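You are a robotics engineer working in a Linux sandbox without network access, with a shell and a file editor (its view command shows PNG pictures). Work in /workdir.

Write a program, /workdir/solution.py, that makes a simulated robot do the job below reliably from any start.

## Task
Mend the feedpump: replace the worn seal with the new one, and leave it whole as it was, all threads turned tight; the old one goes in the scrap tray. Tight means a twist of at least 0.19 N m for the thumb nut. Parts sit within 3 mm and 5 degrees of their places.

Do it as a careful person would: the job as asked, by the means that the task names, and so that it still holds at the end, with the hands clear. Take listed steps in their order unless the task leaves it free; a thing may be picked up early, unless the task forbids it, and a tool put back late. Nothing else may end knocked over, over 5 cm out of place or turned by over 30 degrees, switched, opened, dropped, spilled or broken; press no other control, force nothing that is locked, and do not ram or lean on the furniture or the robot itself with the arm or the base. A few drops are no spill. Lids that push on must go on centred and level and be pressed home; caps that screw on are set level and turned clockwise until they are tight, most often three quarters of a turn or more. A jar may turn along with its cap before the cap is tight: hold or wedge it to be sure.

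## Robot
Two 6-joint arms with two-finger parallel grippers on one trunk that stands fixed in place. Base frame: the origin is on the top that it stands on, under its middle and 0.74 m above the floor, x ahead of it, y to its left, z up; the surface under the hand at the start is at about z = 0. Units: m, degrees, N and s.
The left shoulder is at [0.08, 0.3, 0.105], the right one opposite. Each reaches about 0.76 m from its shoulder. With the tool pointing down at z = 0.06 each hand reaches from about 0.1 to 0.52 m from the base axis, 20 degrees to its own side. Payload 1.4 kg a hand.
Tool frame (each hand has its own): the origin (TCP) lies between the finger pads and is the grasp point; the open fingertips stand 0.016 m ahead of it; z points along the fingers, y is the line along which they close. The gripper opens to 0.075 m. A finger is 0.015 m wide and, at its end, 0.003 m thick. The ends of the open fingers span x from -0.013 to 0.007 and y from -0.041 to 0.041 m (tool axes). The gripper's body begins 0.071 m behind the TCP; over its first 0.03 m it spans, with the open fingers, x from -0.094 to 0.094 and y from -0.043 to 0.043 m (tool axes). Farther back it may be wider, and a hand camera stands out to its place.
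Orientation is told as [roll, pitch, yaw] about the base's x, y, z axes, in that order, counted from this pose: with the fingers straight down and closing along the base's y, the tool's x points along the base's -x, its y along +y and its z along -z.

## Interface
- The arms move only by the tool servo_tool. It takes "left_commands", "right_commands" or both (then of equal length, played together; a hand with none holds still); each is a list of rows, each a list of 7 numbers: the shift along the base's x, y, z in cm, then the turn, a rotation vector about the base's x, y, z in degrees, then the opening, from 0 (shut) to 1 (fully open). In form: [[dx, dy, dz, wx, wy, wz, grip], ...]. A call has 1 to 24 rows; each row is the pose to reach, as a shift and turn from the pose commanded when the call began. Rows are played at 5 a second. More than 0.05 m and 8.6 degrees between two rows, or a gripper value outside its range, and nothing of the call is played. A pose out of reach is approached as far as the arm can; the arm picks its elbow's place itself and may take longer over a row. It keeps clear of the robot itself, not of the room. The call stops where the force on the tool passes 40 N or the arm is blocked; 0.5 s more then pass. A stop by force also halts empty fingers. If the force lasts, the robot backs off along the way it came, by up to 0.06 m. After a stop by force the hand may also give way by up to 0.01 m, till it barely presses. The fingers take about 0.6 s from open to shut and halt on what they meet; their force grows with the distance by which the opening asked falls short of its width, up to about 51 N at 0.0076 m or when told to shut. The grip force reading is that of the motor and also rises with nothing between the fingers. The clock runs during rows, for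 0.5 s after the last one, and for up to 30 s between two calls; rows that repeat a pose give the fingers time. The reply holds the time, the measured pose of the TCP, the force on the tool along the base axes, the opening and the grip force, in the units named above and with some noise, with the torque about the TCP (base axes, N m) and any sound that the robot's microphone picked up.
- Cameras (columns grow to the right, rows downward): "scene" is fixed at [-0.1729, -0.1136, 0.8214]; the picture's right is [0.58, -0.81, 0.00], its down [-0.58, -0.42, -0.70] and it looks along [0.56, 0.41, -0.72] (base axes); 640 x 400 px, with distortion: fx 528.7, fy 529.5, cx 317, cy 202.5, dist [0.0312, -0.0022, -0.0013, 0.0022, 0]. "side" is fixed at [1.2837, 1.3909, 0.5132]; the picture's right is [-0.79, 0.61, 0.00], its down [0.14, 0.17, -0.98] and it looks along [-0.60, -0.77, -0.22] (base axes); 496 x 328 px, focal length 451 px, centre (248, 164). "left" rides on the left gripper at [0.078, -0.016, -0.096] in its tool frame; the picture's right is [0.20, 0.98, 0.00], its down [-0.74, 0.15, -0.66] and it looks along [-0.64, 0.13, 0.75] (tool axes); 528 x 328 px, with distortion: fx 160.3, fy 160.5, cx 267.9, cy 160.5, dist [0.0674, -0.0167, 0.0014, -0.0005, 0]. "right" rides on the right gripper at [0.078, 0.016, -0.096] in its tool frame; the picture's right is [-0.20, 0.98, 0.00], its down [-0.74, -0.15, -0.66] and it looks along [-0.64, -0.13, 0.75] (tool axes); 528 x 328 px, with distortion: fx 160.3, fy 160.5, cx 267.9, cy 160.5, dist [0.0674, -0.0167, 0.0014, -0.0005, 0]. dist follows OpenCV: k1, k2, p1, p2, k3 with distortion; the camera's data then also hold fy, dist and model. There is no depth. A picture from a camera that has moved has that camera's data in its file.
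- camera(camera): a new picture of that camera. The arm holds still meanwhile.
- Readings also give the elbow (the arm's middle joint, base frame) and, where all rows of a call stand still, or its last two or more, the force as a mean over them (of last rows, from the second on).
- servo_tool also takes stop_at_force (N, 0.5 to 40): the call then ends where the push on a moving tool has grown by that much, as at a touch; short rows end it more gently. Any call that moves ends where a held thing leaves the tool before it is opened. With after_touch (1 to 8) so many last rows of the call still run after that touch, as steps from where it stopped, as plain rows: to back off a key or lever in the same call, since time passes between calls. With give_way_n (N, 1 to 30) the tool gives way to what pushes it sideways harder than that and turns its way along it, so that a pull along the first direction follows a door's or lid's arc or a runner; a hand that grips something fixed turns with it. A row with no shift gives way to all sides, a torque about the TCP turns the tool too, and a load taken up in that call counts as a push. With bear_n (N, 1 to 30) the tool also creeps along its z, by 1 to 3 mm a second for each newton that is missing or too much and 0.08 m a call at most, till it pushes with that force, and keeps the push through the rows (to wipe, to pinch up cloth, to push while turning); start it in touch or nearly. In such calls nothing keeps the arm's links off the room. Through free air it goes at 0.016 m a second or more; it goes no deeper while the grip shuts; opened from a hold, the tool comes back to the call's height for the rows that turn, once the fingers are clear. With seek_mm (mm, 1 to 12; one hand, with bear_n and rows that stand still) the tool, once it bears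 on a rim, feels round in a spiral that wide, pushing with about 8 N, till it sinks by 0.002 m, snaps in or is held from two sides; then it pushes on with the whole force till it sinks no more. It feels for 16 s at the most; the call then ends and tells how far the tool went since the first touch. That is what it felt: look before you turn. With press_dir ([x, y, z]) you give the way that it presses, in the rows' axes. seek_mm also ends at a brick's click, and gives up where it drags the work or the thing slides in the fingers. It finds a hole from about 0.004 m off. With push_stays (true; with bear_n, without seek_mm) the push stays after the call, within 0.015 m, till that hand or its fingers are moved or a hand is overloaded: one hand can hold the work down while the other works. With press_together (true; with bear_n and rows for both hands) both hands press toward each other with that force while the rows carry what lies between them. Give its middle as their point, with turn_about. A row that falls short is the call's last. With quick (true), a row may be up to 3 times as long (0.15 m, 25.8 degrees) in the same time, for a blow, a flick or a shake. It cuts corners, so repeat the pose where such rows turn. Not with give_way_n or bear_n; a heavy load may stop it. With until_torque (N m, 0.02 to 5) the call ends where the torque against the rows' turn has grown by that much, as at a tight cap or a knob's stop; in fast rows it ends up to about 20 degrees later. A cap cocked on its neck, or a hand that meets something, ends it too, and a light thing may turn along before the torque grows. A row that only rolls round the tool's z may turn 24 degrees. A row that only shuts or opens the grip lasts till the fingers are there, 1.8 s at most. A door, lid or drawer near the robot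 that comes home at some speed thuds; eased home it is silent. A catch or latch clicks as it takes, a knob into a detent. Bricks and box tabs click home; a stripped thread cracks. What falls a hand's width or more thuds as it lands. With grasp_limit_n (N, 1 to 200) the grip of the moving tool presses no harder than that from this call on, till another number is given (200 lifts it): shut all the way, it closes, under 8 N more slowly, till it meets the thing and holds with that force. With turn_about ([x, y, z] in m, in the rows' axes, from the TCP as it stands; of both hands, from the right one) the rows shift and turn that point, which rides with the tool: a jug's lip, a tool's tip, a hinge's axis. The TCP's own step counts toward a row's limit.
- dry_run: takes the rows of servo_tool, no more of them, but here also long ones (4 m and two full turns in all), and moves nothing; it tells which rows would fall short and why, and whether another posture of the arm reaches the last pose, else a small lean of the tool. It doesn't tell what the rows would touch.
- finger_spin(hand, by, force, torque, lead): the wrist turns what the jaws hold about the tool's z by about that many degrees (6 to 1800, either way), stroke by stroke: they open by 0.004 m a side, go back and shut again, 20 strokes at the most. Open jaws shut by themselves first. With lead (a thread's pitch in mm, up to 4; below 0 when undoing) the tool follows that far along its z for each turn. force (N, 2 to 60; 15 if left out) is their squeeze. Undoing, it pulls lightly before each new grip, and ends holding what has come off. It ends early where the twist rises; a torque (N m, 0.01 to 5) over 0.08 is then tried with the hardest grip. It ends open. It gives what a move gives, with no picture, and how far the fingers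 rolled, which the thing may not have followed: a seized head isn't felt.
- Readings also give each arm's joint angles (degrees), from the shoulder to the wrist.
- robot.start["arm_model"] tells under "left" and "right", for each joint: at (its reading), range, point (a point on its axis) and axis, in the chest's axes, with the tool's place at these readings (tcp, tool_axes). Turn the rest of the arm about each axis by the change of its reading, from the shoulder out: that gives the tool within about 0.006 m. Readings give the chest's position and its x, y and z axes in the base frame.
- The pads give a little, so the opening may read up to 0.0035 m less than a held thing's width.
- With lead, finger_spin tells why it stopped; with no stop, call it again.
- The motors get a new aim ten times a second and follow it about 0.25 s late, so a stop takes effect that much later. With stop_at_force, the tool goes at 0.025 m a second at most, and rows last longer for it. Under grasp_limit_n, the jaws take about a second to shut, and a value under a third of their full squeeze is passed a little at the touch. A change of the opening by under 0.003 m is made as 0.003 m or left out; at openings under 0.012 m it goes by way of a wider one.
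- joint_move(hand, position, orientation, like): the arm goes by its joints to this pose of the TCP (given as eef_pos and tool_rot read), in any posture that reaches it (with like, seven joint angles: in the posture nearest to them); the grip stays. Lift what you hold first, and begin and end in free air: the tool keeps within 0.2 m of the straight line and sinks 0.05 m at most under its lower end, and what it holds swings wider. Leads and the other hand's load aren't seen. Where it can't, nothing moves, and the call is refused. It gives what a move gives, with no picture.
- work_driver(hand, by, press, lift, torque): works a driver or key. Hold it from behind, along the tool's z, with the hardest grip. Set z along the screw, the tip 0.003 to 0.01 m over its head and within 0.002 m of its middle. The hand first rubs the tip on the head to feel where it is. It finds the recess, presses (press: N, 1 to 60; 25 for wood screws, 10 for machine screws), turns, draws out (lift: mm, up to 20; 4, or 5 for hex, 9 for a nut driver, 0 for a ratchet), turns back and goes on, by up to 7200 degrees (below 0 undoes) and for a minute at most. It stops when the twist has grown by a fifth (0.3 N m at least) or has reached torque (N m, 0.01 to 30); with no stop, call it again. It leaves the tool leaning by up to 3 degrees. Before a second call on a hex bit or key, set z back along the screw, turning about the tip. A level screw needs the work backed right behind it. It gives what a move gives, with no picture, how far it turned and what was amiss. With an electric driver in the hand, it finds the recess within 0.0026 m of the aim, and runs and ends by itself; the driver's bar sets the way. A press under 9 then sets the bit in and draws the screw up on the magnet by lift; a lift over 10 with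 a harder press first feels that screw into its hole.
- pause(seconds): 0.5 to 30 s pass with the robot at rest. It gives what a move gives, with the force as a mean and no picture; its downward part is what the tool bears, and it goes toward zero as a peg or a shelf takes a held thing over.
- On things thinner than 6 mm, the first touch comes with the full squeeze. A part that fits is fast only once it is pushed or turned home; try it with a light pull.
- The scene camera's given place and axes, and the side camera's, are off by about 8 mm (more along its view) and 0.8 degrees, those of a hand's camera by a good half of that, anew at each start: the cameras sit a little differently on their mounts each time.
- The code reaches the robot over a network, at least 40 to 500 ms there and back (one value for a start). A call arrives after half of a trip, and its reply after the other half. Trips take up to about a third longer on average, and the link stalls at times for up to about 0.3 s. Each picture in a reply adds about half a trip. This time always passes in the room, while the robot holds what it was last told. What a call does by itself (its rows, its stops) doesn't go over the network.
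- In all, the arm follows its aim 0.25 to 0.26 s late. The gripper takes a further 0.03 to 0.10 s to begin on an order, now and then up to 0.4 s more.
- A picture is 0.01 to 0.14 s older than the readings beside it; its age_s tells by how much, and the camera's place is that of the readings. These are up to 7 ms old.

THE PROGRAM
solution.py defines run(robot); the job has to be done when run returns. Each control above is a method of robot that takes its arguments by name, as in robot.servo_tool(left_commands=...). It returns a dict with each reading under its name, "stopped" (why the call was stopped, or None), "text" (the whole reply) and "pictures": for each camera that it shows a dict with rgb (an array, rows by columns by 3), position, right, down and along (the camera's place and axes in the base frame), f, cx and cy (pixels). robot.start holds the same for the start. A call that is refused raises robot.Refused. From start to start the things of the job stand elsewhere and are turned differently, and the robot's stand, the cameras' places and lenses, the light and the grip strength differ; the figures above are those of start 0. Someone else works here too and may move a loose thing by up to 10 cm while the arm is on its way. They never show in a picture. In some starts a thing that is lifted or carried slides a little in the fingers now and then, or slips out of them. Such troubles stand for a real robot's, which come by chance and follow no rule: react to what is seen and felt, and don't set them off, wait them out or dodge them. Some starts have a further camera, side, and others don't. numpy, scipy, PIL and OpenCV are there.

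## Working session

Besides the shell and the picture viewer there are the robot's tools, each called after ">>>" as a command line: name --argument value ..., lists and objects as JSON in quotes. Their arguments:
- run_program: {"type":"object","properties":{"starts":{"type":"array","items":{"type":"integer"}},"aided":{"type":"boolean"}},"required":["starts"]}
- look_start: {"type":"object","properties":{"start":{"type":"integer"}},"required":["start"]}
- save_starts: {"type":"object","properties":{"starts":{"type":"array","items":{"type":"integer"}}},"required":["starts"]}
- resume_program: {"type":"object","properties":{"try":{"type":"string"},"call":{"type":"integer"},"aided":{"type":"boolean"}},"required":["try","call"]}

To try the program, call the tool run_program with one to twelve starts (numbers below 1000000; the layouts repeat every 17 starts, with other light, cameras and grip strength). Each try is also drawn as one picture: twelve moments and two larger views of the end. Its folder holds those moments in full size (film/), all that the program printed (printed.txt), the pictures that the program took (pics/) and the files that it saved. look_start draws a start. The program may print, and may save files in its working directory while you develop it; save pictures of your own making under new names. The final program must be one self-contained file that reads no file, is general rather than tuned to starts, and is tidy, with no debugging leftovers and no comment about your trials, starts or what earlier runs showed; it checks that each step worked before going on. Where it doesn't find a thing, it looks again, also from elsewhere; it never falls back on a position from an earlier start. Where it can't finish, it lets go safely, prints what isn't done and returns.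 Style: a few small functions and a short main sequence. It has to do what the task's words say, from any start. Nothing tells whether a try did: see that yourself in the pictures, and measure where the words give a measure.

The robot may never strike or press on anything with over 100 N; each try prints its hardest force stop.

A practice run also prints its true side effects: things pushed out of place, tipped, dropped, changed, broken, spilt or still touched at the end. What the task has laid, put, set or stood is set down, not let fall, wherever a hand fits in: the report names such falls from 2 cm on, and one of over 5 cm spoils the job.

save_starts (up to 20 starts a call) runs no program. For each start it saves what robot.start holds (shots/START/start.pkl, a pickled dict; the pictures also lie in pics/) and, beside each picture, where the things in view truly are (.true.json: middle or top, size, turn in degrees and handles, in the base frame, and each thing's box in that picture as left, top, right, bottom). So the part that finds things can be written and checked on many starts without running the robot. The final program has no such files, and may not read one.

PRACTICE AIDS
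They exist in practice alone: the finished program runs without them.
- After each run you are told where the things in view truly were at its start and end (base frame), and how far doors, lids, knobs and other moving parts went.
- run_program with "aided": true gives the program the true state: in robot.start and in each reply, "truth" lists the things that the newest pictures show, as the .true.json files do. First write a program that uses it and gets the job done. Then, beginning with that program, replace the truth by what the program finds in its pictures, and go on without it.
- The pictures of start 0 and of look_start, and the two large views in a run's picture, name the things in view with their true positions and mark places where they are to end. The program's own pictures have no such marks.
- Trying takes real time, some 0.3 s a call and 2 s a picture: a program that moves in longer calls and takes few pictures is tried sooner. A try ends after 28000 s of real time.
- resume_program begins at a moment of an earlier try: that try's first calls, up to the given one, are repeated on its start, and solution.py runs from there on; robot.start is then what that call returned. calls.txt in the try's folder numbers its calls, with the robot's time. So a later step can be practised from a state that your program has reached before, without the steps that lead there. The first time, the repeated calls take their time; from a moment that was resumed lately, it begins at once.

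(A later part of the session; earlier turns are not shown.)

```bash
cd /workdir && head -c 28000 p5_job.py
```

```text
# ---------------------------------------------------------------- seeing and moving about the bench

GOOD_FIT = 0.42
LYING = freedom((12, 12, 1), (0.3, 0.3, 10))
LIFTS = (0, 10, 20, 35, 50, 70, 90, 110, 130, 155, 180)


def sightings_of(view, thing, near, within):
    """Where a picture may show a thing that lies within some distance of a place: by its colour, or else by its edges."""
    painted = next((solid for solid in thing.solids if solid.colour), None)
    if painted:
        spots = [spot for spot in view.patches(painted) if apart(pose(spot), near) < within][:8]
    else:
        spots = [near[:3, 3] * (1, 1, 0) + (x, y, 0) for x, y in product(range(-120, 121, 24), repeat=2)]
    starts = [pose(spot, Z * turn) for spot in spots for turn in thing.turns]
    found = [(T, share * view.tint(thing.solids, T)) for T, share in find(view, thing.solids, starts, LYING, most=4)]
    return [(T, share) for T, share in found if share > GOOD_FIT and len(view.edges(thing.solids, T)) > 0.2 * len(thing.solids[0].lines)]


def upright(T, height=0):
    return pose((*T[:2, 3], height), Z * np.degrees(np.arctan2(T[1, 0], T[0, 0])))


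class Bench:
    """What stands where, and the arm that works among it."""

    def __init__(self, robot):
        self.robot, self.arm, self.held, self.grip = robot, None, None, None
        self.pump = Thing("pump", PUMP, range(0, 360, 30))
        self.tray = Thing("scrap tray", TRAY, range(0, 90, 30))
        self.nuts = [Part("thumb nut", NUT, 26, (x, 0, 111), STUD_TOP, leans=(0, 12, 24)) for x in STUDS]
        self.bar = Part("clamp bar", BAR, 26, Z * 102.1, STUD_TOP, 4, (15, 25), range(0, 180, 30))
        self.head = Part("pump head", HEAD, 40, Z * 62.2, STUD_TOP, 27, (20, 30), range(0, 180, 30))
        self.collar = Part("seal collar", COLLAR, 22, Z * 80, PLUNGER_TOP)
        self.worn_seal = Part("worn seal", WORN_SEAL, 21, Z * 70, PLUNGER_TOP)
        self.new_seal = Part("new seal", NEW_SEAL, 21, Z * 70, PLUNGER_TOP, berth=55)
        self.things = [self.pump, self.tray, self.new_seal]
        self.set_fitted([self.worn_seal, self.collar, self.head, self.bar, *self.nuts])

    def set_fitted(self, parts):
        self.fitted = parts
        self.pump.solids = PUMP + POSTS + [solid for part in parts for solid in part.seated]

    def hand(self, tool, opening):
        """The gripper and what it holds, as (solids, pose), with the tool at this pose."""
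        return [(gripper(round(opening)), tool)] + ([(self.held.solids, tool @ inv(self.grip))] if self.held else [])

    def others(self, but=None):
        return [(thing.solids, thing.at) for thing in self.things if thing.at is not None and thing is not but]

    def room(self, hand, but=None):
        return min(gap_between(*mine, *other) for mine in hand for other in self.others(but))

    def frame(self, view):
        view.eye = self.arm.tool @ self.arm.mount
        view.screens = self.hand(self.arm.tool, self.arm.width) + self.others()
        return view

    def look(self):
        return self.frame(self.arm.look())

    def sight(self, view, doubt=0.6):
        """Corrects the arm by the pump in a new picture, if it shows well."""
        pump, to_pump = self.pump, inv(self.pump.at)
        seen, share = follow(view, pump.solids, pump.at, freedom(1.5, 0.4, (to_pump @ self.arm.tool)[:3, 3]))
        if share < doubt:
            wider = find(view, pump.solids, [pump.at], freedom(8, 3, (to_pump @ view.eye)[:3, 3]))[0]
            seen, share = wider if wider[1] > share + 0.03 else (seen, share)
        if share < GOOD_FIT or len(view.edges(pump.solids, seen)) < 200:
            return False
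        pump.at = self.survey.add(inv(seen) @ self.arm.tool)
        self.frame(view)
        return True

    def see_pump(self):
        view = self.look()
        if not self.sight(view):
            self.arm.move(self.arm.leaned(raised(self.arm.tool, 30)))
            self.measure_pump()
            raise Setback("the pump was not where it had been")
        return view

    def spot_pump(self):
        """Finds the pump roughly, with any camera."""
        pictures = self.robot.start["pictures"]
        for _ in range(3):
            views = [View(picture) for picture in pictures.values()]
            found = [(share * min(1, len(view.edges(self.pump.solids, T)) / 500), T)
                     for view in views for T, share in sightings_of(view, self.pump, np.eye(4), 750)]
            if found:
                self.pump.at = upright(max(found, key=lambda one: one[0])[1])
                return views
            pictures = {name: self.robot.camera(camera=name)["pictures"][name] for name in pictures}
        raise Setback("the pump is nowhere to be seen")

    def measure_pump(self):
        """Looks at the pump from several sides, which also tells how the arm is off."""
        arm, pump, views = self.arm, self.pump, []
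        for back, height, swing in [(50, 185, 0), (20, 170, 60), (0, 160, 0), (20, 165, -60), (0, 158, -100), (0, 158, 100)]:
            middle = pump.at[:3, 3]
            self.travel(arm.leaned(arm.above(middle + back * unit(arm.chain.shoulder - middle), height, swing)), 12 if views else 25)
            view = self.look()
            if not views:
                found = sightings_of(view, pump, pump.at, 150)
                starts = [upright(T) @ pose(turn=Z * turn) for T, _ in found[:1] + [(pump.at, 0)] for turn in (0, 180)]
                fits = [find(view, pump.solids, [T], freedom(8, 3, (inv(T) @ view.eye)[:3, 3]))[0] for T in starts]
                seen, share = max(fits, key=lambda one: one[1])
                if share < GOOD_FIT:
                    continue
                self.survey = Survey(arm, upright(seen))
                pump.at = self.survey.add(inv(seen) @ arm.tool)
            if self.sight(self.frame(view), doubt=1):
                views.append(view)
        if len(views) < 4:
            raise Setback("the hand camera does not see the pump well")
        return views

    def lookouts(self, near):
        """New pictures of the bench: round a place, then from above the pump and from all round it."""
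        arm, pump = self.arm, self.pump.at
        ring = [carry(pump, (x, y, 0)) for x, y in [(0, 0), (-130, -60), (130, -60), (0, -130), (-130, 20), (130, 20)]]
        inward = near[:3, 3] + 30 * unit(arm.chain.shoulder - near[:3, 3])
        for point, height in [(inward, 100)] + [(point, 160) for point in ring]:
            for swing in (0, 90, -90):
                tool = arm.leaned(arm.above(point, height, swing))
                if arm.margin(tool) > 1 and self.room(self.hand(tool, arm.width)) > 12:
                    self.travel(tool)
                    view = self.look()
                    self.sight(view)
                    yield view

    def hunt(self, thing, near, views=()):
        """Looks for a thing till two pictures agree on its place."""
        thing.at, earlier = None, []
        for view in chain(views, self.lookouts(near)):
            found = [T for T, _ in sightings_of(view, thing, near, 450) if self.room([(thing.solids, T)], thing) > -4]
            for T in found:
                if any(apart(T, U) < 20 for U in earlier):
                    thing.at = upright(T)
                    return
            earlier += found
        raise Setback(f"the {thing.name} is nowhere to be seen")

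    def check(self, thing, view, mm):
        """Corrects the place of a thing on the bench, if the picture shows it there."""
        ways = freedom((mm, mm, 0)) if len(thing.turns) == 1 else freedom((mm, mm, mm / 3), 2 * Z)
        starts = [pose((x, y, 0)) @ thing.at for x, y in product((0, -mm, mm), repeat=2)]
        T, share = find(view, thing.solids, starts, ways)[0]
        there = share * view.tint(thing.solids, T) > GOOD_FIT and apart(T, thing.at) < 3 * mm
        if there:
            thing.at = T
        return there

    def clearance(self, angles):
        """The room round the hand at these joint angles, also over the bench."""
        hand = self.hand(self.arm.pose_at(angles), max(self.arm.width, self.arm.opening))
        return min(self.room(hand), *(carry(T, solid.corners)[:, 2].min() for solids, T in hand for solid in solids))

    def travel(self, goal, room=12):
        """Goes up, across by the lowest way that leaves this room, and down to the goal."""
        arm = self.arm
        ends = arm.pose_at(arm.aim), goal

        @cache
        def stop(end, lift):
            angles = arm.angles_for(arm.leaned(raised(ends[end], lift)))
            return angles if arm.chain.margin(angles) > -1 and self.clearance(angles) > room else None

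        for up, over in sorted(product(LIFTS, repeat=2), key=lambda lifts: sum(lifts)):
            first, last = stop(0, up), stop(1, over)
            if first is not None and last is not None:
                span = difference(arm.pose_at(last), arm.pose_at(first))
                way = list(np.linspace(first, last, 4 * int(max(norm(span[:3]) / 30, abs(last - first).max() / 7.5)) + 5))
                if all(self.clearance(angles) > room for k in (2, 0, 1, 3) for angles in way[k::4]):
                    break
        else:
            raise Setback("the hand finds no clear way")
        if up:
            arm.move(arm.pose_at(first))
        arm.play(way[4::4])
        if over:
            arm.move(goal)

    def comfort(self, part, at, grip, opening, lift):
        """How well a grip on a part at this pose suits: room round the hand, joint travel left and a free view. At most 0."""
        arm, tool = self.arm, at @ grip
        angles = arm.angles_for(tool)
        reach = min(arm.chain.margin(angles), arm.margin(raised(tool, lift)) + 4)
        if reach < 1:
            return -99
        room = min(self.room([(gripper(opening), raised(tool, up))], but=part) for up in (0, 12))
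        room = min(room, carry(tool, GRIPPER_BODY.corners)[:, 2].min() - 10)
        eye = carry(inv(self.pump.at) @ tool, arm.mount[:3, 3])
        top = carry(inv(self.pump.at) @ at, [(0, 0, part.height)])
        hidden = any(solid.hides(top, eye)[0] for solid in PUMP)
        return min(room - 6, 0) + min(reach - 10, 0) / 3 - 3 * hidden - abs(angles - arm.aim)[5] / 400

    def best_turn(self, part, at, grip, lift):
        """The pose at which to put a part down, turned as suits the hand if the part is round; and how well that suits."""
        options = [at @ pose(turn=Z * turn) for turn in (range(0, 360, 15) if part.round else [0])]
        return max(((T, self.comfort(part, T, grip, part.width + 12, lift)) for T in options), key=lambda one: one[1])

    def best_grip(self, part, at, rise, lift):
        """The grip for a part at this pose that also serves at its seat, and the shift sideways that leaves most room."""
        options = []
        for lean in part.leans:
            for turn in range(0, 360, 15 if part.round else 180):
                grip = part.grip(lean, turn, rise)
                if turn == 0 or not part.round:
                    later = self.best_turn(part, self.pump.at @ part.seat, grip, part.post - part.seat[2, 3])[1]
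                options += [(self.comfort(part, at, T, part.width + 12, lift) + later / 3 - lean / 20 - abs(side) / 3, T)
                            for side in (0, -3.5, 3.5) for T in [grip @ pose(Y * side)]]
            score, grip = max(options, key=lambda one: one[0])
            if score > -0.7 - lean / 20:
                break
        if score < -20:
            raise Setback(f"the {part.name} is out of reach")
        return grip

    def free_spot(self, part):
        """The nearest clear place on the bench, beside or before the pump, where the held part can be put down."""
        spots = sorted(product(range(-240, 241, 20), range(-200, 21, 20), [0]), key=norm)
        for turn, spot in product((0, -30, 30, -60, 60), spots):
            at = self.pump.at @ pose(spot, Z * turn)
            if all(gap_between(part.solids, at, thing.solids, thing.at) > thing.berth for thing in self.things if thing.at is not None):
                at, comfort = self.best_turn(part, at, self.grip, 40)
                if comfort > -1:
                    return at
        raise Setback(f"there is no room for the {part.name}")


# ---------------------------------------------------------------- the job

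TURNING_HEIGHT, SWEEP = 132, 105
SNUG, TIGHT = 0.2, (0.35, 0.28)
FEELING = [(0, 0)] + [(r * np.cos(a), r * np.sin(a)) for r in (2, 4) for a in np.arange(6) * np.pi / 3]


class Job(Bench):
    def begin(self):
        """Picks the arm, and finds the pump, the tray and the new seal."""
        if self.arm is None:
            self.spot_pump()
            arms = sorted((Arm(self.robot, hand) for hand in ("left", "right")), key=lambda arm: norm(arm.chain.shoulder - self.pump.at[:3, 3]))
            self.things += [Thing("foot", ROBOT_FOOT, at=pose(arm.chain.shoulder)) for arm in arms]
            self.things += [Thing("mast", MAST, at=np.eye(4)), Thing("other hand", gripper(FULL_OPENING), at=arms[1].tool)]
            self.arm = arms[0]
        self.arm.move(self.arm.leaned(raised(self.arm.tool, 185 - self.arm.tool[2, 3])))
        if self.arm.find_mount() < GOOD_FIT:
            raise Setback("the hand camera does not see its fingers well")
        views = self.measure_pump()
        for thing in (self.tray, self.new_seal):
            self.hunt(thing, self.pump.at, views)

    def approach(self, tool, opening):
        self.arm.opening = opening
        self.travel(tool)
        self.arm.settle(tool, 2)

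    def hold(self, part, at):
        """Shuts the fingers on a part at this pose."""
        arm = self.arm
        arm.shut()
        if abs(arm.width + 1 - part.width) > 3:
            arm.open(part.width + 12)
            arm.move(arm.leaned(raised(arm.tool, part.height + 15)))
            raise Setback(f"the fingers missed the {part.name}")
        self.held, self.grip = part, inv(at) @ arm.tool
        self.grip = self.grip @ pose(Y * carry(inv(self.grip), 0 * X)[1])
        self.things = [thing for thing in self.things if thing is not part]
        self.set_fitted([other for other in self.fitted if other is not part])

    def lift(self, by):
        """Lifts the held part straight up and makes up for its weight."""
        arm = self.arm
        goal = arm.leaned(raised(arm.pose_at(arm.aim), by))
        arm.move(goal, pace=8)
        if (goal - arm.tool)[2, 3] > 5:
            arm.settle(goal, 3)
        self.still_held()

    def still_held(self):
        if self.held and self.arm.width < self.held.width - 5:
            raise Setback(f"the {self.held.name} slipped from the fingers")

    def let_go(self):
        arm, part = self.arm, self.held
        arm.open(part.width + 12)
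        self.held = None
        arm.move(arm.leaned(raised(arm.tool, part.height + 12)), pace=10)

    def take_off(self, part):
        """Takes a part off the pump."""
        arm, clear = self.arm, part.post + 12 - part.seat[2, 3]
        fitted = self.fitted
        self.set_fitted([other for other in fitted if other is not part])
        grip = self.best_grip(part, self.pump.at @ part.seat, 2, clear)
        self.set_fitted(fitted)
        self.approach(arm.leaned(raised(self.pump.at @ part.seat @ grip, part.height + 10)), part.width + 12)
        self.see_pump()
        arm.settle(self.pump.at @ part.seat @ grip, 1.5, pace=8)
        self.hold(part, self.pump.at @ part.seat)
        self.lift(clear)

    def drag_clear(self, part):
        """Hooks the shut fingertips into a ring that lies too close to something, and slides it into the open."""
        arm = self.arm
        shifts = [45 * spoke for spoke in circle(1, 0 * Z, 24)[:, :3]]
        shift = max(shifts, key=lambda shift: sum(self.room([(part.solids, pose(k * shift) @ part.at)], part) / k for k in (0.2, 0.5, 1)))
        hooks = [part.grip(20, turn, part.height - 3) @ pose(-2.5 * X) for turn in range(0, 360, 15)]
        hook = max(hooks, key=lambda grip: sum(self.comfort(part, pose(k * shift) @ part.at, grip, 0, 20) for k in (0, 1)))
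        self.approach(arm.leaned(raised(part.at @ hook, 15)), 0)
        view = self.look()
        self.sight(view)
        self.check(part, view, 3)
        arm.touch_down(part.at @ hook, 5)
        arm.move(pose(shift) @ arm.pose_at(arm.aim), pace=4)
        part.at = pose(shift) @ part.at
        arm.move(arm.leaned(raised(arm.tool, 20)), pace=8)

    def pick_up(self, part):
        """Takes a part off the bench, with the fingertips down on the bench so that its height in them is known."""
        arm, hover = self.arm, part.height + 15
        for _ in range(6):
            planned, grip = part.at, self.best_grip(part, part.at, 0, hover)
            if part.round and self.room([(gripper(part.width + 12), planned @ grip)], part) < 3:
                self.drag_clear(part)
                continue
            self.approach(arm.leaned(raised(planned @ grip, hover)), part.width + 12)
            view = self.look()
            self.sight(view)
            if not self.check(part, view, 8):
                self.hunt(part, planned, [view])
            elif apart(part.at, planned) < 12 and self.room([(gripper(part.width + 12), part.at @ grip)], part) > 2:
                break
        else:
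            raise Setback(f"the fingers find no way to the {part.name}")
        floor = arm.touch_down(part.at @ grip)
        part.at = raised(part.at, floor)
        seen = self.check(part, self.look(), 2)
        at, part.at = part.at, upright(part.at)
        if not seen or abs(floor) > 7:
            arm.move(raised(arm.tool, hover))
            raise Setback(f"the fingers did not get down beside the {part.name}")
        arm.ease(raised(at @ grip, -1))
        self.hold(part, at)
        self.lift(20)

    def set_down(self, part, at):
        arm = self.arm
        self.travel(arm.leaned(raised(at @ self.grip, 15)))
        arm.settle(raised(at @ self.grip, 10), 3)
        self.still_held()
        if not -9 < arm.touch_down(at @ self.grip) < 6:
            arm.move(raised(arm.tool, 20))
            self.things.append(Thing("bad spot", part.solids, at=at))
            raise Setback(f"the {part.name} would not stand there")
        self.still_held()
        part.at = upright(arm.tool @ inv(self.grip), at[2, 3])
        self.things.append(part)
        self.let_go()

    def align(self, part, seat):
        """Brings the held part just over its post, by a picture that shows both."""
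        arm, grip = self.arm, self.grip
        over = raised(seat, part.post + 3 - seat[2, 3])
        ways = freedom((2, 2, 0.1), (1, 1, 0)) if part.round else freedom((2, 2, 1), 1.5)
        self.travel(arm.leaned(raised(self.pump.at @ over @ grip, 10)))
        for _ in range(4):
            arm.settle(arm.leaned(self.pump.at @ over @ self.grip), 1.2)
            self.still_held()
            view = self.see_pump()
            at, share = follow(view, part.solids, arm.tool @ inv(grip), ways)
            if share > GOOD_FIT:
                self.grip = inv(at) @ arm.tool
            if apart(at, self.pump.at @ over) < 1.2:
                break
        return over

    def put_on(self, part, rest):
        """Sets the held part over its post and lowers it till it rests at this height."""
        arm = self.arm
        seat = inv(self.pump.at) @ self.best_turn(part, self.pump.at @ part.seat, self.grip, part.post - part.seat[2, 3])[0]
        over = self.align(part, seat)
        for x, y in FEELING:
            arm.ease(arm.leaned(pose((x, y, -10)) @ self.pump.at @ over @ self.grip), pace=5)
            self.still_held()
            if (arm.tool @ inv(self.grip))[2, 3] < part.post - 3.5:
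                break
        else:
            self.lift(15)
            raise Setback(f"the {part.name} did not go on")
        height = arm.touch_down(self.pump.at @ raised(seat, rest - seat[2, 3]) @ self.grip, 10)
        self.still_held()
        if abs(height) > 2.5:
            self.lift(part.post + 12 - rest)
            raise Setback(f"the {part.name} did not come to rest at its seat")
        self.set_fitted(self.fitted + [part])
        self.let_go()

    def round_nut(self, nut, swings, height=TURNING_HEIGHT):
        """The joint angles that turn the hand about a nut through these swings, following its thread."""
        arm, centre = self.arm, (self.pump.at @ nut.seat)[:3, 3]
        return [arm.angles_for(arm.leaned(arm.above(centre, height + swing / 200, swing), 0.5)) for swing in swings]

    def surround(self, nut, swing):
        """Puts the open fingers round a nut."""
        arm = self.arm
        self.approach(arm.leaned(raised(arm.pose_at(self.round_nut(nut, [swing])[0]), 24)), 38)
        self.see_pump()
        arm.settle(arm.pose_at(self.round_nut(nut, [swing])[0]), 1.5)

    def unscrew(self, nut):
        """Turns a nut stroke by stroke till a light pull lifts it, and takes it off."""
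        arm = self.arm
        self.surround(nut, -SWEEP)
        way = self.round_nut(nut, np.linspace(-SWEEP, SWEEP, 10))
        last = self.round_nut(nut, np.linspace(-SWEEP, -12, 5), NUT_REST + FINGERTIP + 2.5)
        for stroke in range(24):
            arm.play(way[:1] + way + way[-1:] + way[::-1], [38] + [20] * 11 + [38] * 10, quick=True)
            if stroke >= 10:
                arm.play(last[:1] + last + last[-1:], [38] + [20] * 6, quick=True)
                before = arm.tool
                arm.move(arm.leaned(raised(arm.pose_at(arm.aim), 10)), pace=4)
                if (arm.tool - before)[2, 3] > 4:
                    self.hold(nut, raised(self.pump.at @ nut.seat, NUT_REST - nut.seat[2, 3] + (arm.tool - before)[2, 3]))
                    return self.lift(12)
                arm.play(last[-1:] + last[::-1], [20] + [38] * 5, quick=True)
        raise Setback("a thumb nut does not come off")

    def twist_home(self, nut):
        """Turns a nut slowly with the hardest grip. Tells whether the twist rose to a tight one."""
        arm = self.arm
        way = self.round_nut(nut, np.arange(40, -41, -5))
        for torque in TIGHT:
            arm.play(way[:1] * 2, quick=True)
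            arm.shut()
            gripped = arm.width > nut.width - 4
            arm.play(way, until_torque=torque)
            tight = gripped and "torque" in arm.stopped
            arm.open(38)
            if tight:
                return True
        return False

    def screw_down(self, nut):
        arm = self.arm
        self.surround(nut, SWEEP)
        way = self.round_nut(nut, np.linspace(SWEEP, -SWEEP, 10))
        for _ in range(24):
            arm.play(way[:1] + way, [38] + [20] * 10, quick=True, until_torque=SNUG)
            if arm.stopped:
                arm.open(38)
                if self.twist_home(nut):
                    return self.check_nut(nut)
            back = [angles for angles in way[::-1] if (angles - arm.aim)[5] * (way[0] - way[-1])[5] >= 0]
            arm.play([arm.aim] + (back or way[:1]), [arm.opening] + [38] * max(len(back), 1), quick=True)
        raise Setback("a thumb nut does not bite")

    def check_nut(self, nut):
        """Makes sure by a picture that a nut is right down on the bar."""
        arm = self.arm
        arm.move(arm.leaned(raised(arm.tool, 24)))
        view = self.see_pump()
        view.screens = self.hand(arm.tool, arm.width)
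        seat = self.pump.at @ nut.seat
        at, share = find(view, nut.solids[:1], [raised(seat, 3)], freedom((0.3, 0.3, 3)))[0]
        if share > GOOD_FIT and (at - seat)[2, 3] > 3:
            raise Setback("a thumb nut jams above the bar")

    def take(self, part):
        if part is self.held:
            return
        if part not in self.fitted:
            self.pick_up(part)
        elif part in self.nuts:
            self.unscrew(part)
        else:
            self.take_off(part)

    def put_aside(self, part):
        self.take(part)
        self.set_down(part, self.free_spot(part))

    def scrap(self, part):
        arm, tray = self.arm, self.tray
        self.take(part)
        for _ in range(3):
            at = self.best_turn(part, raised(tray.at, TRAY_FLOOR), self.grip, 60)[0]
            self.travel(arm.leaned(raised(at @ self.grip, 70)))
            view = self.look()
            if not self.check(tray, view, 8):
                self.hunt(tray, tray.at, [view])
            elif apart(tray.at, at) < 15:
                return self.set_down(part, at)
        raise Setback("the scrap tray does not stay put")

    def fit(self, part):
        if part not in self.fitted:
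            self.take(part)
            self.put_on(part, NUT_REST if part in self.nuts else part.seat[2, 3])

    def tighten(self, nut):
        self.surround(nut, 40)
        if not self.twist_home(nut):
            return self.screw_down(nut)
        self.check_nut(nut)

    def withdraw(self):
        arm = self.arm
        middle = self.pump.at[:3, 3]
        self.travel(arm.leaned(arm.above(middle + 70 * unit(arm.chain.shoulder - middle), 190)))

    def recover(self):
        """Gets the hand clear after a setback, and looks for a part that has left the fingers."""
        arm, part = self.arm, self.held
        if part and arm.width < part.width - 5:
            last, self.held = arm.tool @ inv(self.grip), None
            arm.open(part.width + 12)
            arm.move(arm.leaned(raised(arm.tool, 25)))
            raise RuntimeError("slip")
        elif arm and arm.stopped:
            arm.move(arm.leaned(raised(arm.tool, 25)))

    def steps(self):
        first, second = self.nuts
        return ([("find the things", self.begin)]
                + [(f"take off the {part.name}", partial(self.put_aside, part)) for part in (first, second, self.bar, self.head, self.collar)]
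                + [("scrap the worn seal", partial(self.scrap, self.worn_seal))]
                + [(f"fit the {part.name}", partial(self.fit, part)) for part in (self.new_seal, self.collar, self.head, self.bar)]
                + [step for nut in (second, first) for step in [("fit a thumb nut", partial(self.fit, nut)), ("screw it down", partial(self.screw_down, nut))]]
                + [("tighten the other nut again", partial(self.tighten, second)), ("take the hand away", self.withdraw)])


def attempt(job, name, step):
    """Tries a step till it works, a few times at most."""
    for tries in range(5):
        try:
            if tries:
                job.recover()
            step()
            return True
        except (Setback, job.robot.Refused) as why:
            print(f"{name}: {why}")
    return False


def run(robot):
    job = Job(robot)
    steps = job.steps()
    for k, (name, step) in enumerate(steps):
        if not attempt(job, name, step):
            print("Not done:", ", ".join(name for name, _ in steps[k:]))
            return
    print("The pump has its new seal and is whole again.")
```

```bash
cd /workdir && cat p9_dev.py && cat dev.json && ls runs tmp && cat tmp/ed.py tmp/lp.py tmp/base.py tmp/L.sh tmp/S.sh
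```

```text
# ======== dev harness
import pickle, os, sys, time, traceback, json
np.set_printoptions(precision=1, suppress=True, linewidth=220)
TXT=open('log.txt','w'); LOG=[]; CUR={}
def log(*a): print(*a,file=TXT,flush=True)
def where():
    f=sys._getframe(2); names=[]
    while f:
        n=f.f_code.co_name
        if n in('attempt','run'): break
        if n not in('wrapped','play','call','<lambda>','<genexpr>','take','fit','put_aside'): names.append(n)
        f=f.f_back
    return '/'.join(names[::-1])
def rel(T):
    j=CUR['job']; P=j.pump.at if j.pump.at is not None else np.eye(4); T=inv(P)@T
    return '%s%s'%(T[:3,3],Rotation.from_matrix(T[:3,:3]).as_euler('xyz',degrees=True))
class Rec:
    def __init__(s,robot): s.robot=robot; s.start=robot.start; s.Refused=robot.Refused; s.n=0; s.truth={}; s.t=0
    def __getattr__(s,name):
        def call(**k):
            w=where()
            try: r=getattr(s.robot,name)(**k)
            except s.Refused as e: log('REFUSED',w,e); raise
            s.n+=1; j=CUR['job']; a=j.arm
            if name=='camera':
                LOG.append((s.n,w,r))
                tr={}
                for t in r.get('truth',[]) if not isinstance(r.get('truth'),dict) else r['truth'].get('things',[]):
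                    if 'centre' in t: tr.setdefault(t['name'],[]).append(np.r_[1000*np.array(t['centre']),t['yaw'],t.get('tilt',0)])
                if 'wash block' in tr: CUR['P']=pose((*tr['wash block'][0][:2],0),Z*tr['wash block'][0][3])
                ch=[]
                for n,v in tr.items():
                    v=np.array(sorted(v,key=lambda u:u[0]))
                    if n not in s.truth or s.truth[n].shape!=v.shape or np.abs(s.truth[n]-v).max()>0.9:
                        P=CUR.get('P',np.eye(4)); y=np.degrees(np.arctan2(P[1,0],P[0,0]))
                        ch.append('%s %s'%(n,' '.join(str(np.r_[carry(inv(P),u[:3]),(u[3]-y+180)%360-180,u[4]] if n!='wash block' else u) for u in v))); s.truth[n]=v
                log(s.n,'PIC',w,('| TRUTH '+'; '.join(ch)) if ch else '')
            elif a is not None:
                h=a.hand; a.note(r); s.t=r['t']
                extra=[l for l in r['text'].split('\n') if l and not l.startswith(('t:','left_','right_','chest','taken','stops so far')) and 'joints allow' not in l]
                log(s.n,'t%.0f'%r['t'],w,rel(a.tool@DOWN),'F',np.array(r[h+'_contact_force']).round().astype(int),'w%.1f g%.0f'%(a.width,r[h+'_finger_force']),r['stopped'] or '',extra or '')
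            return r
        return call
class Pk(pickle.Pickler):
    def persistent_id(s,o):
        if isinstance(o,Rec): return 'robot'
        if isinstance(o,type) and globals().get(o.__name__) is o and o.__name__ not in('Rotation',): return o.__name__
class Un(pickle.Unpickler):
    def persistent_load(s,k): return CUR['robot'] if k=='robot' else globals()[k]
def spy(owner,name,text):
    f=getattr(owner,name) if owner else globals()[name]
    def wrapped(*a,**k):
        r=f(*a,**k)
        try: log('     .',name,text(a,r))
        except Exception as e: log('     .',name,'?',e)
        return r
    setattr(owner,name,wrapped) if owner else globals().__setitem__(name,wrapped)
_fit=fit
def fit(view,solids,T,ways):
    r=_fit(view,solids,T,ways); CUR.setdefault('shares',[]).append(round(r[1],2)); CUR['last']=(view,solids,r[0]); return r
def shares(): return CUR.pop('shares',[])[-6:]
spy(Bench,'sight',lambda a,r:'%s %s bias %s'%(r,shares(),a[0].arm.bias))
spy(Bench,'check',lambda a,r:'%s %s %s %s'%(a[1].name,r,shares(),rel(a[1].at)))
spy(Bench,'hunt',lambda a,r:'%s %s %s'%(a[1].name,shares(),rel(a[1].at)))
spy(Bench,'spot_pump',lambda a,r:'%s %s'%(a[0].pump.at[:2,3],shares()))
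spy(Bench,'measure_pump',lambda a,r:'%s %d views, offsets %s'%(a[0].pump.at[:2,3],len(r),a[0].arm.offsets))
spy(Bench,'free_spot',lambda a,r:rel(r))
spy(Arm,'find_mount',lambda a,r:'%.2f %s'%(r,a[0].mount[:3,3]))
spy(Arm,'settle',lambda a,r:'lead %s miss %s'%(a[0].lead,difference(a[0].tool,a[1])))
spy(Arm,'touch_down',lambda a,r:'%.1f'%r)
spy(Job,'hold',lambda a,r:'%s part in tool %s'%(a[1].name,inv(a[0].grip)[:3,3]))
spy(Job,'align',lambda a,r:'%s %s in tool %s at %s'%(a[1].name,shares(),inv(a[0].grip)[:3,3],rel(a[0].arm.tool@inv(a[0].grip))))
spy(Job,'check_nut',lambda a,r:'%s %s'%(shares(),rel(CUR['last'][2])))
_print=print
def print(*a,**k):
    _print(*a,**k)
    if 'file' not in k: _print('PRINT',*a,file=TXT,flush=True)
_attempt=attempt
def attempt(job,name,step):
    k=CUR['k']=CUR.get('k',-1)+1
    if k<CUR['first']: return True
    if k>CUR['stop']: raise SystemError('stop')
    log('==== step',k,name,'call',job.robot.n,'cpu %.0f'%time.process_time())
    with open('state%d.pkl'%k,'wb') as f: Pk(f).dump((job,job.robot.n,k))
    return _attempt(job,name,step)
_Job,_run=Job,run
def run(robot):
    rec=CUR['robot']=Rec(robot); cfg=json.load(open('/workdir/dev.json')); CUR['first'],CUR['stop']=0,cfg.get('stop',99)
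    if cfg.get('state'):
        job,rec.n,CUR['first']=Un(open(cfg['state'],'rb')).load()
    else: job=_Job(rec)
    CUR['job']=job; init=_Job.__init__
    _Job.__init__=lambda s,r:(s.__dict__.update(job.__dict__),CUR.__setitem__('job',s),None)[-1]
    try:
        if cfg.get('code'): exec(open(cfg['code']).read(),globals(),dict(job=job))
        else: _run(rec)
    except Exception as e:
        log(traceback.format_exc()); _print('EXC',repr(e))
        with open('state_end.pkl','wb') as f: Pk(f).dump((CUR['job'],rec.n,CUR.get('k',0)))
        try: CUR['job'].arm.look(); rec.camera(camera='scene')
        except Exception as e: pass
    log('END call',rec.n,'t',rec.t,'cpu %.0f'%time.process_time())
    pickle.dump([(n,w,{k:v for k,v in r.items() if k!='text'}) for n,w,r in LOG],open('pics.pkl','wb'))
{}
runs:
002_start9
003_start9
004_start0
004_start1
004_start15
005_start9
006_start1
007_start1
008_start1
009_start1
010_start1
011_start1
012_start1
013_start1
014_start1
015_start1
017_start1
017_start13
018_start1
018_start13
018_start15
019_start0
019_start10
019_start11
019_start15
019_start2
019_start3
019_start4
019_start5
019_start6
019_start7
019_start8
019_start9

tmp:
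A.py
L.sh
S.sh
a.png
b.png
ba1.pkl
ba2.pkl
base.py
ed.py
f1.py
f2.py
g1.py
g2.py
h1.py
h2.py
h3.py
h4.py
h5.py
l.txt
lay.py
lp.py
o.png
o1
o2
t.py
v1.py
v2.py
def edit(f,*pairs):
    s=open('/workdir/'+f).read()
    for a,b in pairs:
        assert s.count(a)==1,(f,a,s.count(a))
        s=s.replace(a,b)
    open('/workdir/'+f,'w').write(s)
def swap(f,name,new):
    """replace a def (any indent) by new text"""
    import re
    L=open('/workdir/'+f).read().split('\n'); idx=[i for i,l in enumerate(L) if re.match(r'\s*def %s\('%name,l)]
    assert len(idx)==1,(name,idx); i=idx[0]; ind=len(L[i])-len(L[i].lstrip()); k=i+1
    while k<len(L) and (not L[k].strip() or len(L[k])-len(L[k].lstrip())>ind): k+=1
    while not L[k-1].strip(): k-=1
    L[i:k]=new.strip('\n').split('\n') if new else []
    open('/workdir/'+f,'w').write('\n'.join(L))
exec(open('/workdir/tmp/base.py').read())
class Un(pickle.Unpickler):
    def persistent_load(s,k): return RB if k=='robot' else globals()[k]
class R: pass
RB=R()
def state(run,k): return Un(open(f'/workdir/runs/{run}/state{k}.pkl','rb')).load()[0]
def pics(run): return {n:(w,r) for n,w,r in pickle.load(open(f'/workdir/runs/{run}/pics.pkl','rb'))}
def view(j,P,n):
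    RB.camera=lambda camera:P[n][1]
    return j.look()
def rgb(P,n,g=0.7):
    a=next(iter(P[n][1]['pictures'].values()))['rgb'][...,::-1]; a=(255*(a/255.)**g).astype(np.uint8); cv2.putText(a,str(n),(5,20),0,.6,(0,0,255),2); return a
import sys; sys.path.insert(0,'/workdir')
import os
for _f in ('p1_shapes','p2_view','p3_things','p4_arm','p5_job'):
    if os.path.exists('/workdir/'+_f+'.py'): exec(open('/workdir/'+_f+'.py').read())
import pickle,glob,json,time
from mont import mont,plot
np.set_printoptions(precision=2, suppress=True, linewidth=200)
def shot(s):
    st=pickle.load(open(f'/workdir/shots/{s}/start.pkl','rb')); tr={}
    for f in glob.glob(f'/workdir/shots/{s}/pics/*.true.json')+glob.glob(f'/workdir/shots/{s%17}/pics/*.true.json'):
        for t in json.load(open(f))['things']:
            if 'centre' in t: tr.setdefault(t['name'],pose((t['centre'][0]*1000,t['centre'][1]*1000,0),(0,0,t['yaw'])))
    tr['pump']=tr.get('wash block',tr.get('pump head'))
    return st,tr
def draw(v,items,s=5,box=None,half=80,g=0.7):
    pts=[v.project(carry(T,e[:,:3])) for e,T in items]
    if box is None:
        c=np.vstack(pts); c=(c.min(0)+c.max(0))/2
    else: c=np.array(box)
    o=np.clip((c-half).astype(int),0,v.size-2*half)
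    a=v.rgb[o[1]:o[1]+2*half,o[0]:o[0]+2*half,::-1]; a=(255*(a/255.)**g).astype(np.uint8)
    a=cv2.resize(a,None,fx=s,fy=s,interpolation=cv2.INTER_CUBIC)
    for p,col in zip(pts,[(0,0,255),(0,255,0),(255,0,0),(0,255,255),(255,0,255)]*3):
        for q in (p-o+.5)*s-.5: cv2.circle(a,(int(q[0]*16),int(q[1]*16)),14,col,-1,cv2.LINE_AA,4)
    return a
# usage: L.sh run fromcall tocall [cut]
awk -v a=$2 -v b=$3 '{ if ($1 ~ /^[0-9]+$/) n=$1; if (n>=a && n<=b) print }' /workdir/runs/$1/log.txt | sed 's/approach\///; s/settle\/ease/settle/; s/look\/look//; s/; the commanded pose is now the measured one//; s/   */ /g' | grep -vE "${5:-zzzz}" | cut -c1-${4:-170}
# summary of a batch: S.sh 019
for d in /workdir/runs/$1_start*; do echo "-- $(basename $d) $(tail -1 $d/log.txt)"; awk '{ if ($1 ~ /^[0-9]+$/) n=$1; if ($1=="====") k=$3; if (k>0 && ($1=="PRINT" || $2=="hunt" || $0 ~ /check .* False/ || $0 ~ /out of reach, app/ || $0 ~ /REFUSED/) && $0 !~ /Not done|whole again/) print k, n, $0 }' $d/log.txt | sed 's/   */ /g' | cut -c1-${2:-130} | uniq -f2 | head -${3:-8}; done
```

```bash
cd /workdir && tail -32 runs/019_start5/log.txt | cut -c1-260; ls runs/019_start5 runs/019_start5/film
```

```text
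     . check pump head True [0.84, 0.84, 0.84] [-165.2  -75.7    1. ][0.  0.  0.2]
199 t482 pick_up/ease [-133.6  -78.2   17.9][  -0.   -20.1 -179.7] F [-1  0  0] w52.2 g0  
200 t483 pick_up/hold/shut [-133.6  -77.6   17.9][  -0.2  -20.  -179.6] F [1 1 0] w40.0 g57  
     . hold pump head part in tool [-23.9   0.   26.7]
201 t485 pick_up/lift/move [-123.3  -86.    23. ][  2.1 -16.9 179.6] F [ 0  0 -6] w40.0 g57  
202 t487 pick_up/lift/settle/ease [-123.   -84.1   26.8][  1.3 -17.  179.6] F [ 1  0 -5] w40.0 g57  
203 t490 pick_up/lift/settle/ease [-130.7  -80.1   37.5][  0.4 -19.6 180. ] F [ 0  1 -5] w40.0 g57  
     . settle lead [-0.  -1.1 -1.3 -1.4  0.6  0.2] miss [-2.1 -0.7  0.1  0.   0.5 -0.1]
204 t492 put_on/align/travel/move [-132.4  -77.9   80.5][  0.3 -19.7 180. ] F [-3  0 -6] w40.0 g57  
205 t493 put_on/align/travel [-82.  -21.7 147.6][  -6.4  -23.9 -177.2] F [-1  1 -2] w0.0 g40 stopped in row 4 (left hand): the held thing left the tool; the commanded pose is now the measured one ['stopped in row 4 (left hand): the held thing left the tool; th
PRINT fit the pump head: stopped in row 4 (left hand): the held thing left the tool; the commanded pose is now the measured one
206 t495 recover/open [-82.2 -21.8 147.4][  -6.4  -23.8 -177.2] F [-1  0  1] w51.5 g0  
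207 t495 recover/move [-82.1 -21.8 172.5][  -6.8  -24.1 -177. ] F [-3  1 -2] w51.5 g0  
Traceback (most recent call last):
  File "solution.py", line 1244, in run
    else: _run(rec)
          ~~~~^^^^^
  File "solution.py", line 1143, in run
    if not attempt(job, name, step):
           ~~~~~~~^^^^^^^^^^^^^^^^^
  File "solution.py", line 1233, in attempt
    return _attempt(job,name,step)
  File "solution.py", line 1131, in attempt
    job.recover()
    ~~~~~~~~~~~^^
  File "solution.py", line 1112, in recover
    raise RuntimeError("slip")
RuntimeError: slip

208 PIC look | TRUTH pump head [-112.4  -75.7   20.     0.     0. ]; thumb nut [ -4.9 -99.7   7.  -80.    0. ] [ -60.8 -103.2    7.  -113.     0. ]
209 PIC  | TRUTH seal collar [ 0. -0. 85.  1.  0.]; worn seal [204.4   6.4   9.  -45.    0. ]
END call 209 t 495.4 cpu 31
runs/019_start5:
calls.txt
film
film.png
log.txt
pics
pics.pkl
printed.txt
solution.py
state0.pkl
state1.pkl
state2.pkl
state3.pkl
state4.pkl
state5.pkl
state6.pkl
state7.pkl
state8.pkl
state9.pkl
state_end.pkl

runs/019_start5/film:
00_0s.png
01_31s.png
02_58s.png
03_80s.png
04_103s.png
05_131s.png
06_174s.png
07_220s.png
08_277s.png
09_343s.png
10_428s.png
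11_496s.png
```

View /workdir/start0/pics/000_scene.png

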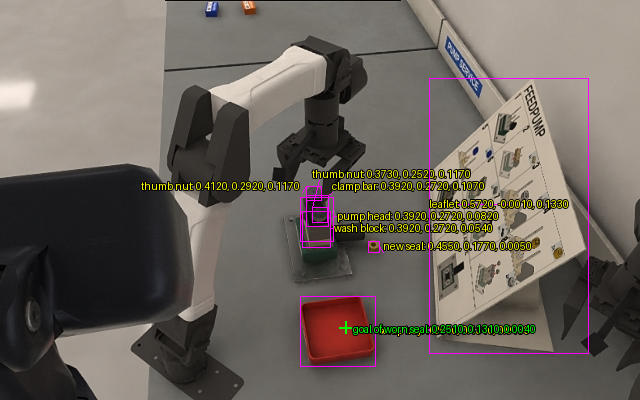

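```bash
cd /workdir && sh tmp/L.sh 019_start0 28 75 200 | head -70; grep -h "unscrew/move" runs/019_start*/log.txt | wc -l
```

```text
28 t91 unscrew [ 26.9 -1.1 130.5][-0.4 -0.1 24.1] F [ 4 -2 2] w38.6 g0 
29 t97 unscrew [ 25.4 -1.4 130.6][-0.4 -0. 24. ] F [ 4 -1 2] w37.5 g0 
30 t102 unscrew [ 26.6 -0.1 130.4][-0.1 -0.1 24.1] F [ 4 -1 1] w37.8 g0 
31 t108 unscrew [ 24.9 -0.3 129.8][-0.5 -0.1 24. ] F [4 0 2] w37.8 g0 
32 t114 unscrew [ 25.4 -0.2 129.5][-0.2 -0.2 24.2] F [4 0 3] w37.8 g0 
33 t116 unscrew [ 28.9 -2.6 136.5][ 0.5 -0.1 115.8] F [-3 -1 -1] w24.9 g30 
34 t118 unscrew/move [ 27.8 -1.8 139. ][ 0.5 -0.6 115.8] F [-1 0 -2] w24.9 g30 
35 t120 unscrew [ 25.1 -0.5 134. ][-0.7 0.2 24.4] F [ 5 -2 1] w37.8 g0 
36 t125 unscrew [ 23.6 -0.4 129.5][-0.3 0.4 24.2] F [ 6 -1 2] w37.5 g0 
37 t128 unscrew [ 28.7 -4. 136.8][ 0.3 0.7 115.8] F [-2 0 -1] w24.6 g31 
38 t129 unscrew/move [ 28.4 -4.1 139.4][ 0.4 0.1 115.9] F [ 0 0 -3] w24.6 g30 
39 t132 unscrew [ 24.8 0.1 134.9][-0.6 0.3 24.2] F [5 0 1] w37.8 g0 
40 t137 unscrew [ 24.1 -0.2 129.8][-0.5 0.4 23.9] F [ 5 -2 1] w38.6 g0 
41 t140 unscrew [ 31.9 -8.7 137.2][ 0.6 1.5 115.7] F [-3 1 -2] w24.4 g29 
42 t141 unscrew/move [ 31. -8.2 139.2][ 0.5 1.2 116. ] F [-1 0 -2] w24.4 g29 
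43 t143 unscrew [ 23.9 -1.3 134.5][-0.5 0.5 24.4] F [-1 1 -1] w38.4 g0 
44 t149 unscrew [ 26.8 0.1 129.7][-0.2 -0.2 24. ] F [ 4 -1 1] w37.5 g0 
45 t152 unscrew [ 27.8 -1.2 135.7][ 0.6 -0.3 115.8] F [2 1 0] w24.6 g30 
46 t153 unscrew/move [ 27.8 -2.2 137.2][ 0.5 -0.5 115.9] F [ 0 0 -3] w24.6 g30 
47 t155 unscrew [ 24.8 -1.4 134.5][-0.7 0.1 24.4] F [ 5 -1 2] w37.5 g0 
48 t161 unscrew [ 25.6 -0.2 131. ][-0.3 -0.2 24.2] F [4 0 2] w37.8 g0 
49 t164 unscrew [ 26.1 1.5 134. ][ 0.2 -1.1 114.5] F [-3 0 0] w24.1 g29 
50 t165 unscrew/move [ 26.4 1.7 138.9][ 0.5 -1.7 115.6] F [3 0 0] w24.1 g29 
51 t166 unscrew/hold/shut [ 26.4 1.4 138.9][ 0.4 -1.6 115.8] F [ 1 0 -1] w24.1 g50 
 . hold thumb nut part in tool [ 2.4 -0. 16.5]
52 t168 unscrew/lift/move [ 27. 0.4 148.9][ 0.7 -2.9 115.8] F [ 0 0 -2] w24.1 g50 
53 t171 unscrew/lift/settle [ 26.8 -0.9 154.6][ 0.9 -3.8 116.4] F [-1 0 0] w24.1 g50 
54 t174 unscrew/lift/settle [ 29.9 -1.4 158.6][ 0.9 -3.9 116.5] F [0 0 0] w24.1 g50 
 . settle lead [-0.1 -0.1 -0.5 0.2 0. -0.1] miss [-1.3 -0.5 0.8 0. -0. -0.1]
 . free_spot [ 0. -100. 0.][ 0. 0. 45.]
55 t175 set_down/travel/move [ 28.9 -0.6 172.7][ 1.4 -6.7 116.6] F [ 1 0 -2] w24.1 g50 
56 t178 set_down/travel [ -1.9 -98.4 103.1][ 0.3 -1.3 160. ] F [4 0 0] w24.1 g50 
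57 t180 set_down/travel/move [ -3.3 -97.5 40. ][ 0. -2.5 160.1] F [0 0 2] w24.1 g50 
58 t183 set_down/settle [ -3.6 -98.5 29.2][ 0.4 -2. 160.9] F [-1 0 -1] w24.1 g50 
59 t186 set_down/settle [ -1.8 -100. 25.2][ 0.7 -1.5 160.6] F [-1 0 -1] w24.1 g51 
 . settle lead [-0.1 -0.2 -0.1 0. -0.2 0.1] miss [-0.6 0.5 -1.3 0.2 0.2 -0.2]
60 t189 set_down/touch_down/ease [ -4.3 -98.1 17.5][ 0.2 -2.5 160.9] F [3 0 4] w24.1 g50 
 . touch_down 1.0
61 t191 set_down/let_go/open [ -4.6 -98.4 17.6][ 0.3 -2.5 160.8] F [1 0 1] w38.1 g0 
62 t192 set_down/let_go/move [ -3.2 -99.1 37.4][ 0.4 -2.2 160.8] F [-2 0 -1] w38.1 g0 
==== step 2 take off the thumb nut call 62 cpu 15
63 t194 unscrew/surround/travel/move [ -3.6 -99.4 71.9][ 0.4 -2.1 160.8] F [ 0 0 -1] w38.1 g0 
64 t199 unscrew/surround/travel [-31.5 -33.8 155.7][ 6. -0.8 57. ] F [ 0 0 -1] w38.1 g0 
65 t202 unscrew/surround/travel [-28.8 -2.3 175.8][ 6.5 1.6 31.2] F [-2 0 -1] w38.1 g0 
66 t202 unscrew/surround/travel/move [-29.3 -2.3 161.2][ 4.1 1.3 30.8] F [-2 1 0] w38.1 g0 
67 t206 unscrew/surround/settle [-28.1 -1.5 154.6][ 2.9 1. 30.4] F [ 0 1 -2] w38.1 g0 
 . settle lead [-0.1 0. -0.3 0.1 -0.1 -0.2] miss [-0.2 1.2 -0.8 0.2 -0.1 -0.1]
68 PIC unscrew/surround/see_pump/ | TRUTH thumb nut [ -3.5 -98.3 7. 116. 0. ] [-28.3 -0. 117. 0. 0. ]
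 . sight True [0.57, 0.57] bias [ 1. -0.3 -1.6 -0.3 -0.4 0.1]
69 t210 unscrew/surround/settle [-28.5 0.2 133.2][ 0.3 0. 30.4] F [ 0 -1 -1] w38.1 g0 
70 t213 unscrew/surround/settle [-28.6 0.9 130.9][ 0.1 -0. 30.7] F [-1 0 1] w38.1 g0 
 . settle lead [-0.1 -0. -0. 0.1 -0. -0.2] miss [ 1.1 -0.3 -0.6 -0. -0.1 0.2]
71 t219 unscrew [-29.2 -1.5 128.6][-0.9 0.1 30.8] F [ 6 -1 1] w38.1 g0 
72 t224 unscrew [-29.4 -2.4 129.2][-0.7 0. 31.2] F [4 0 1] w37.8 g0 
73 t230 unscrew [-29.6 -2.6 128.4][-1. 0. 31.] F [ 5 -1 1] w37.8 g0 
74 t236 unscrew [-29. -2. 129.2][-0.9 -0.1 31.1] F [-2 0 0] w37.5 g0 
75 t241 unscrew [-29. -1.8 129. ][-0.8 0. 31. ] F [5 1 2] w37.5 g0 
27
```

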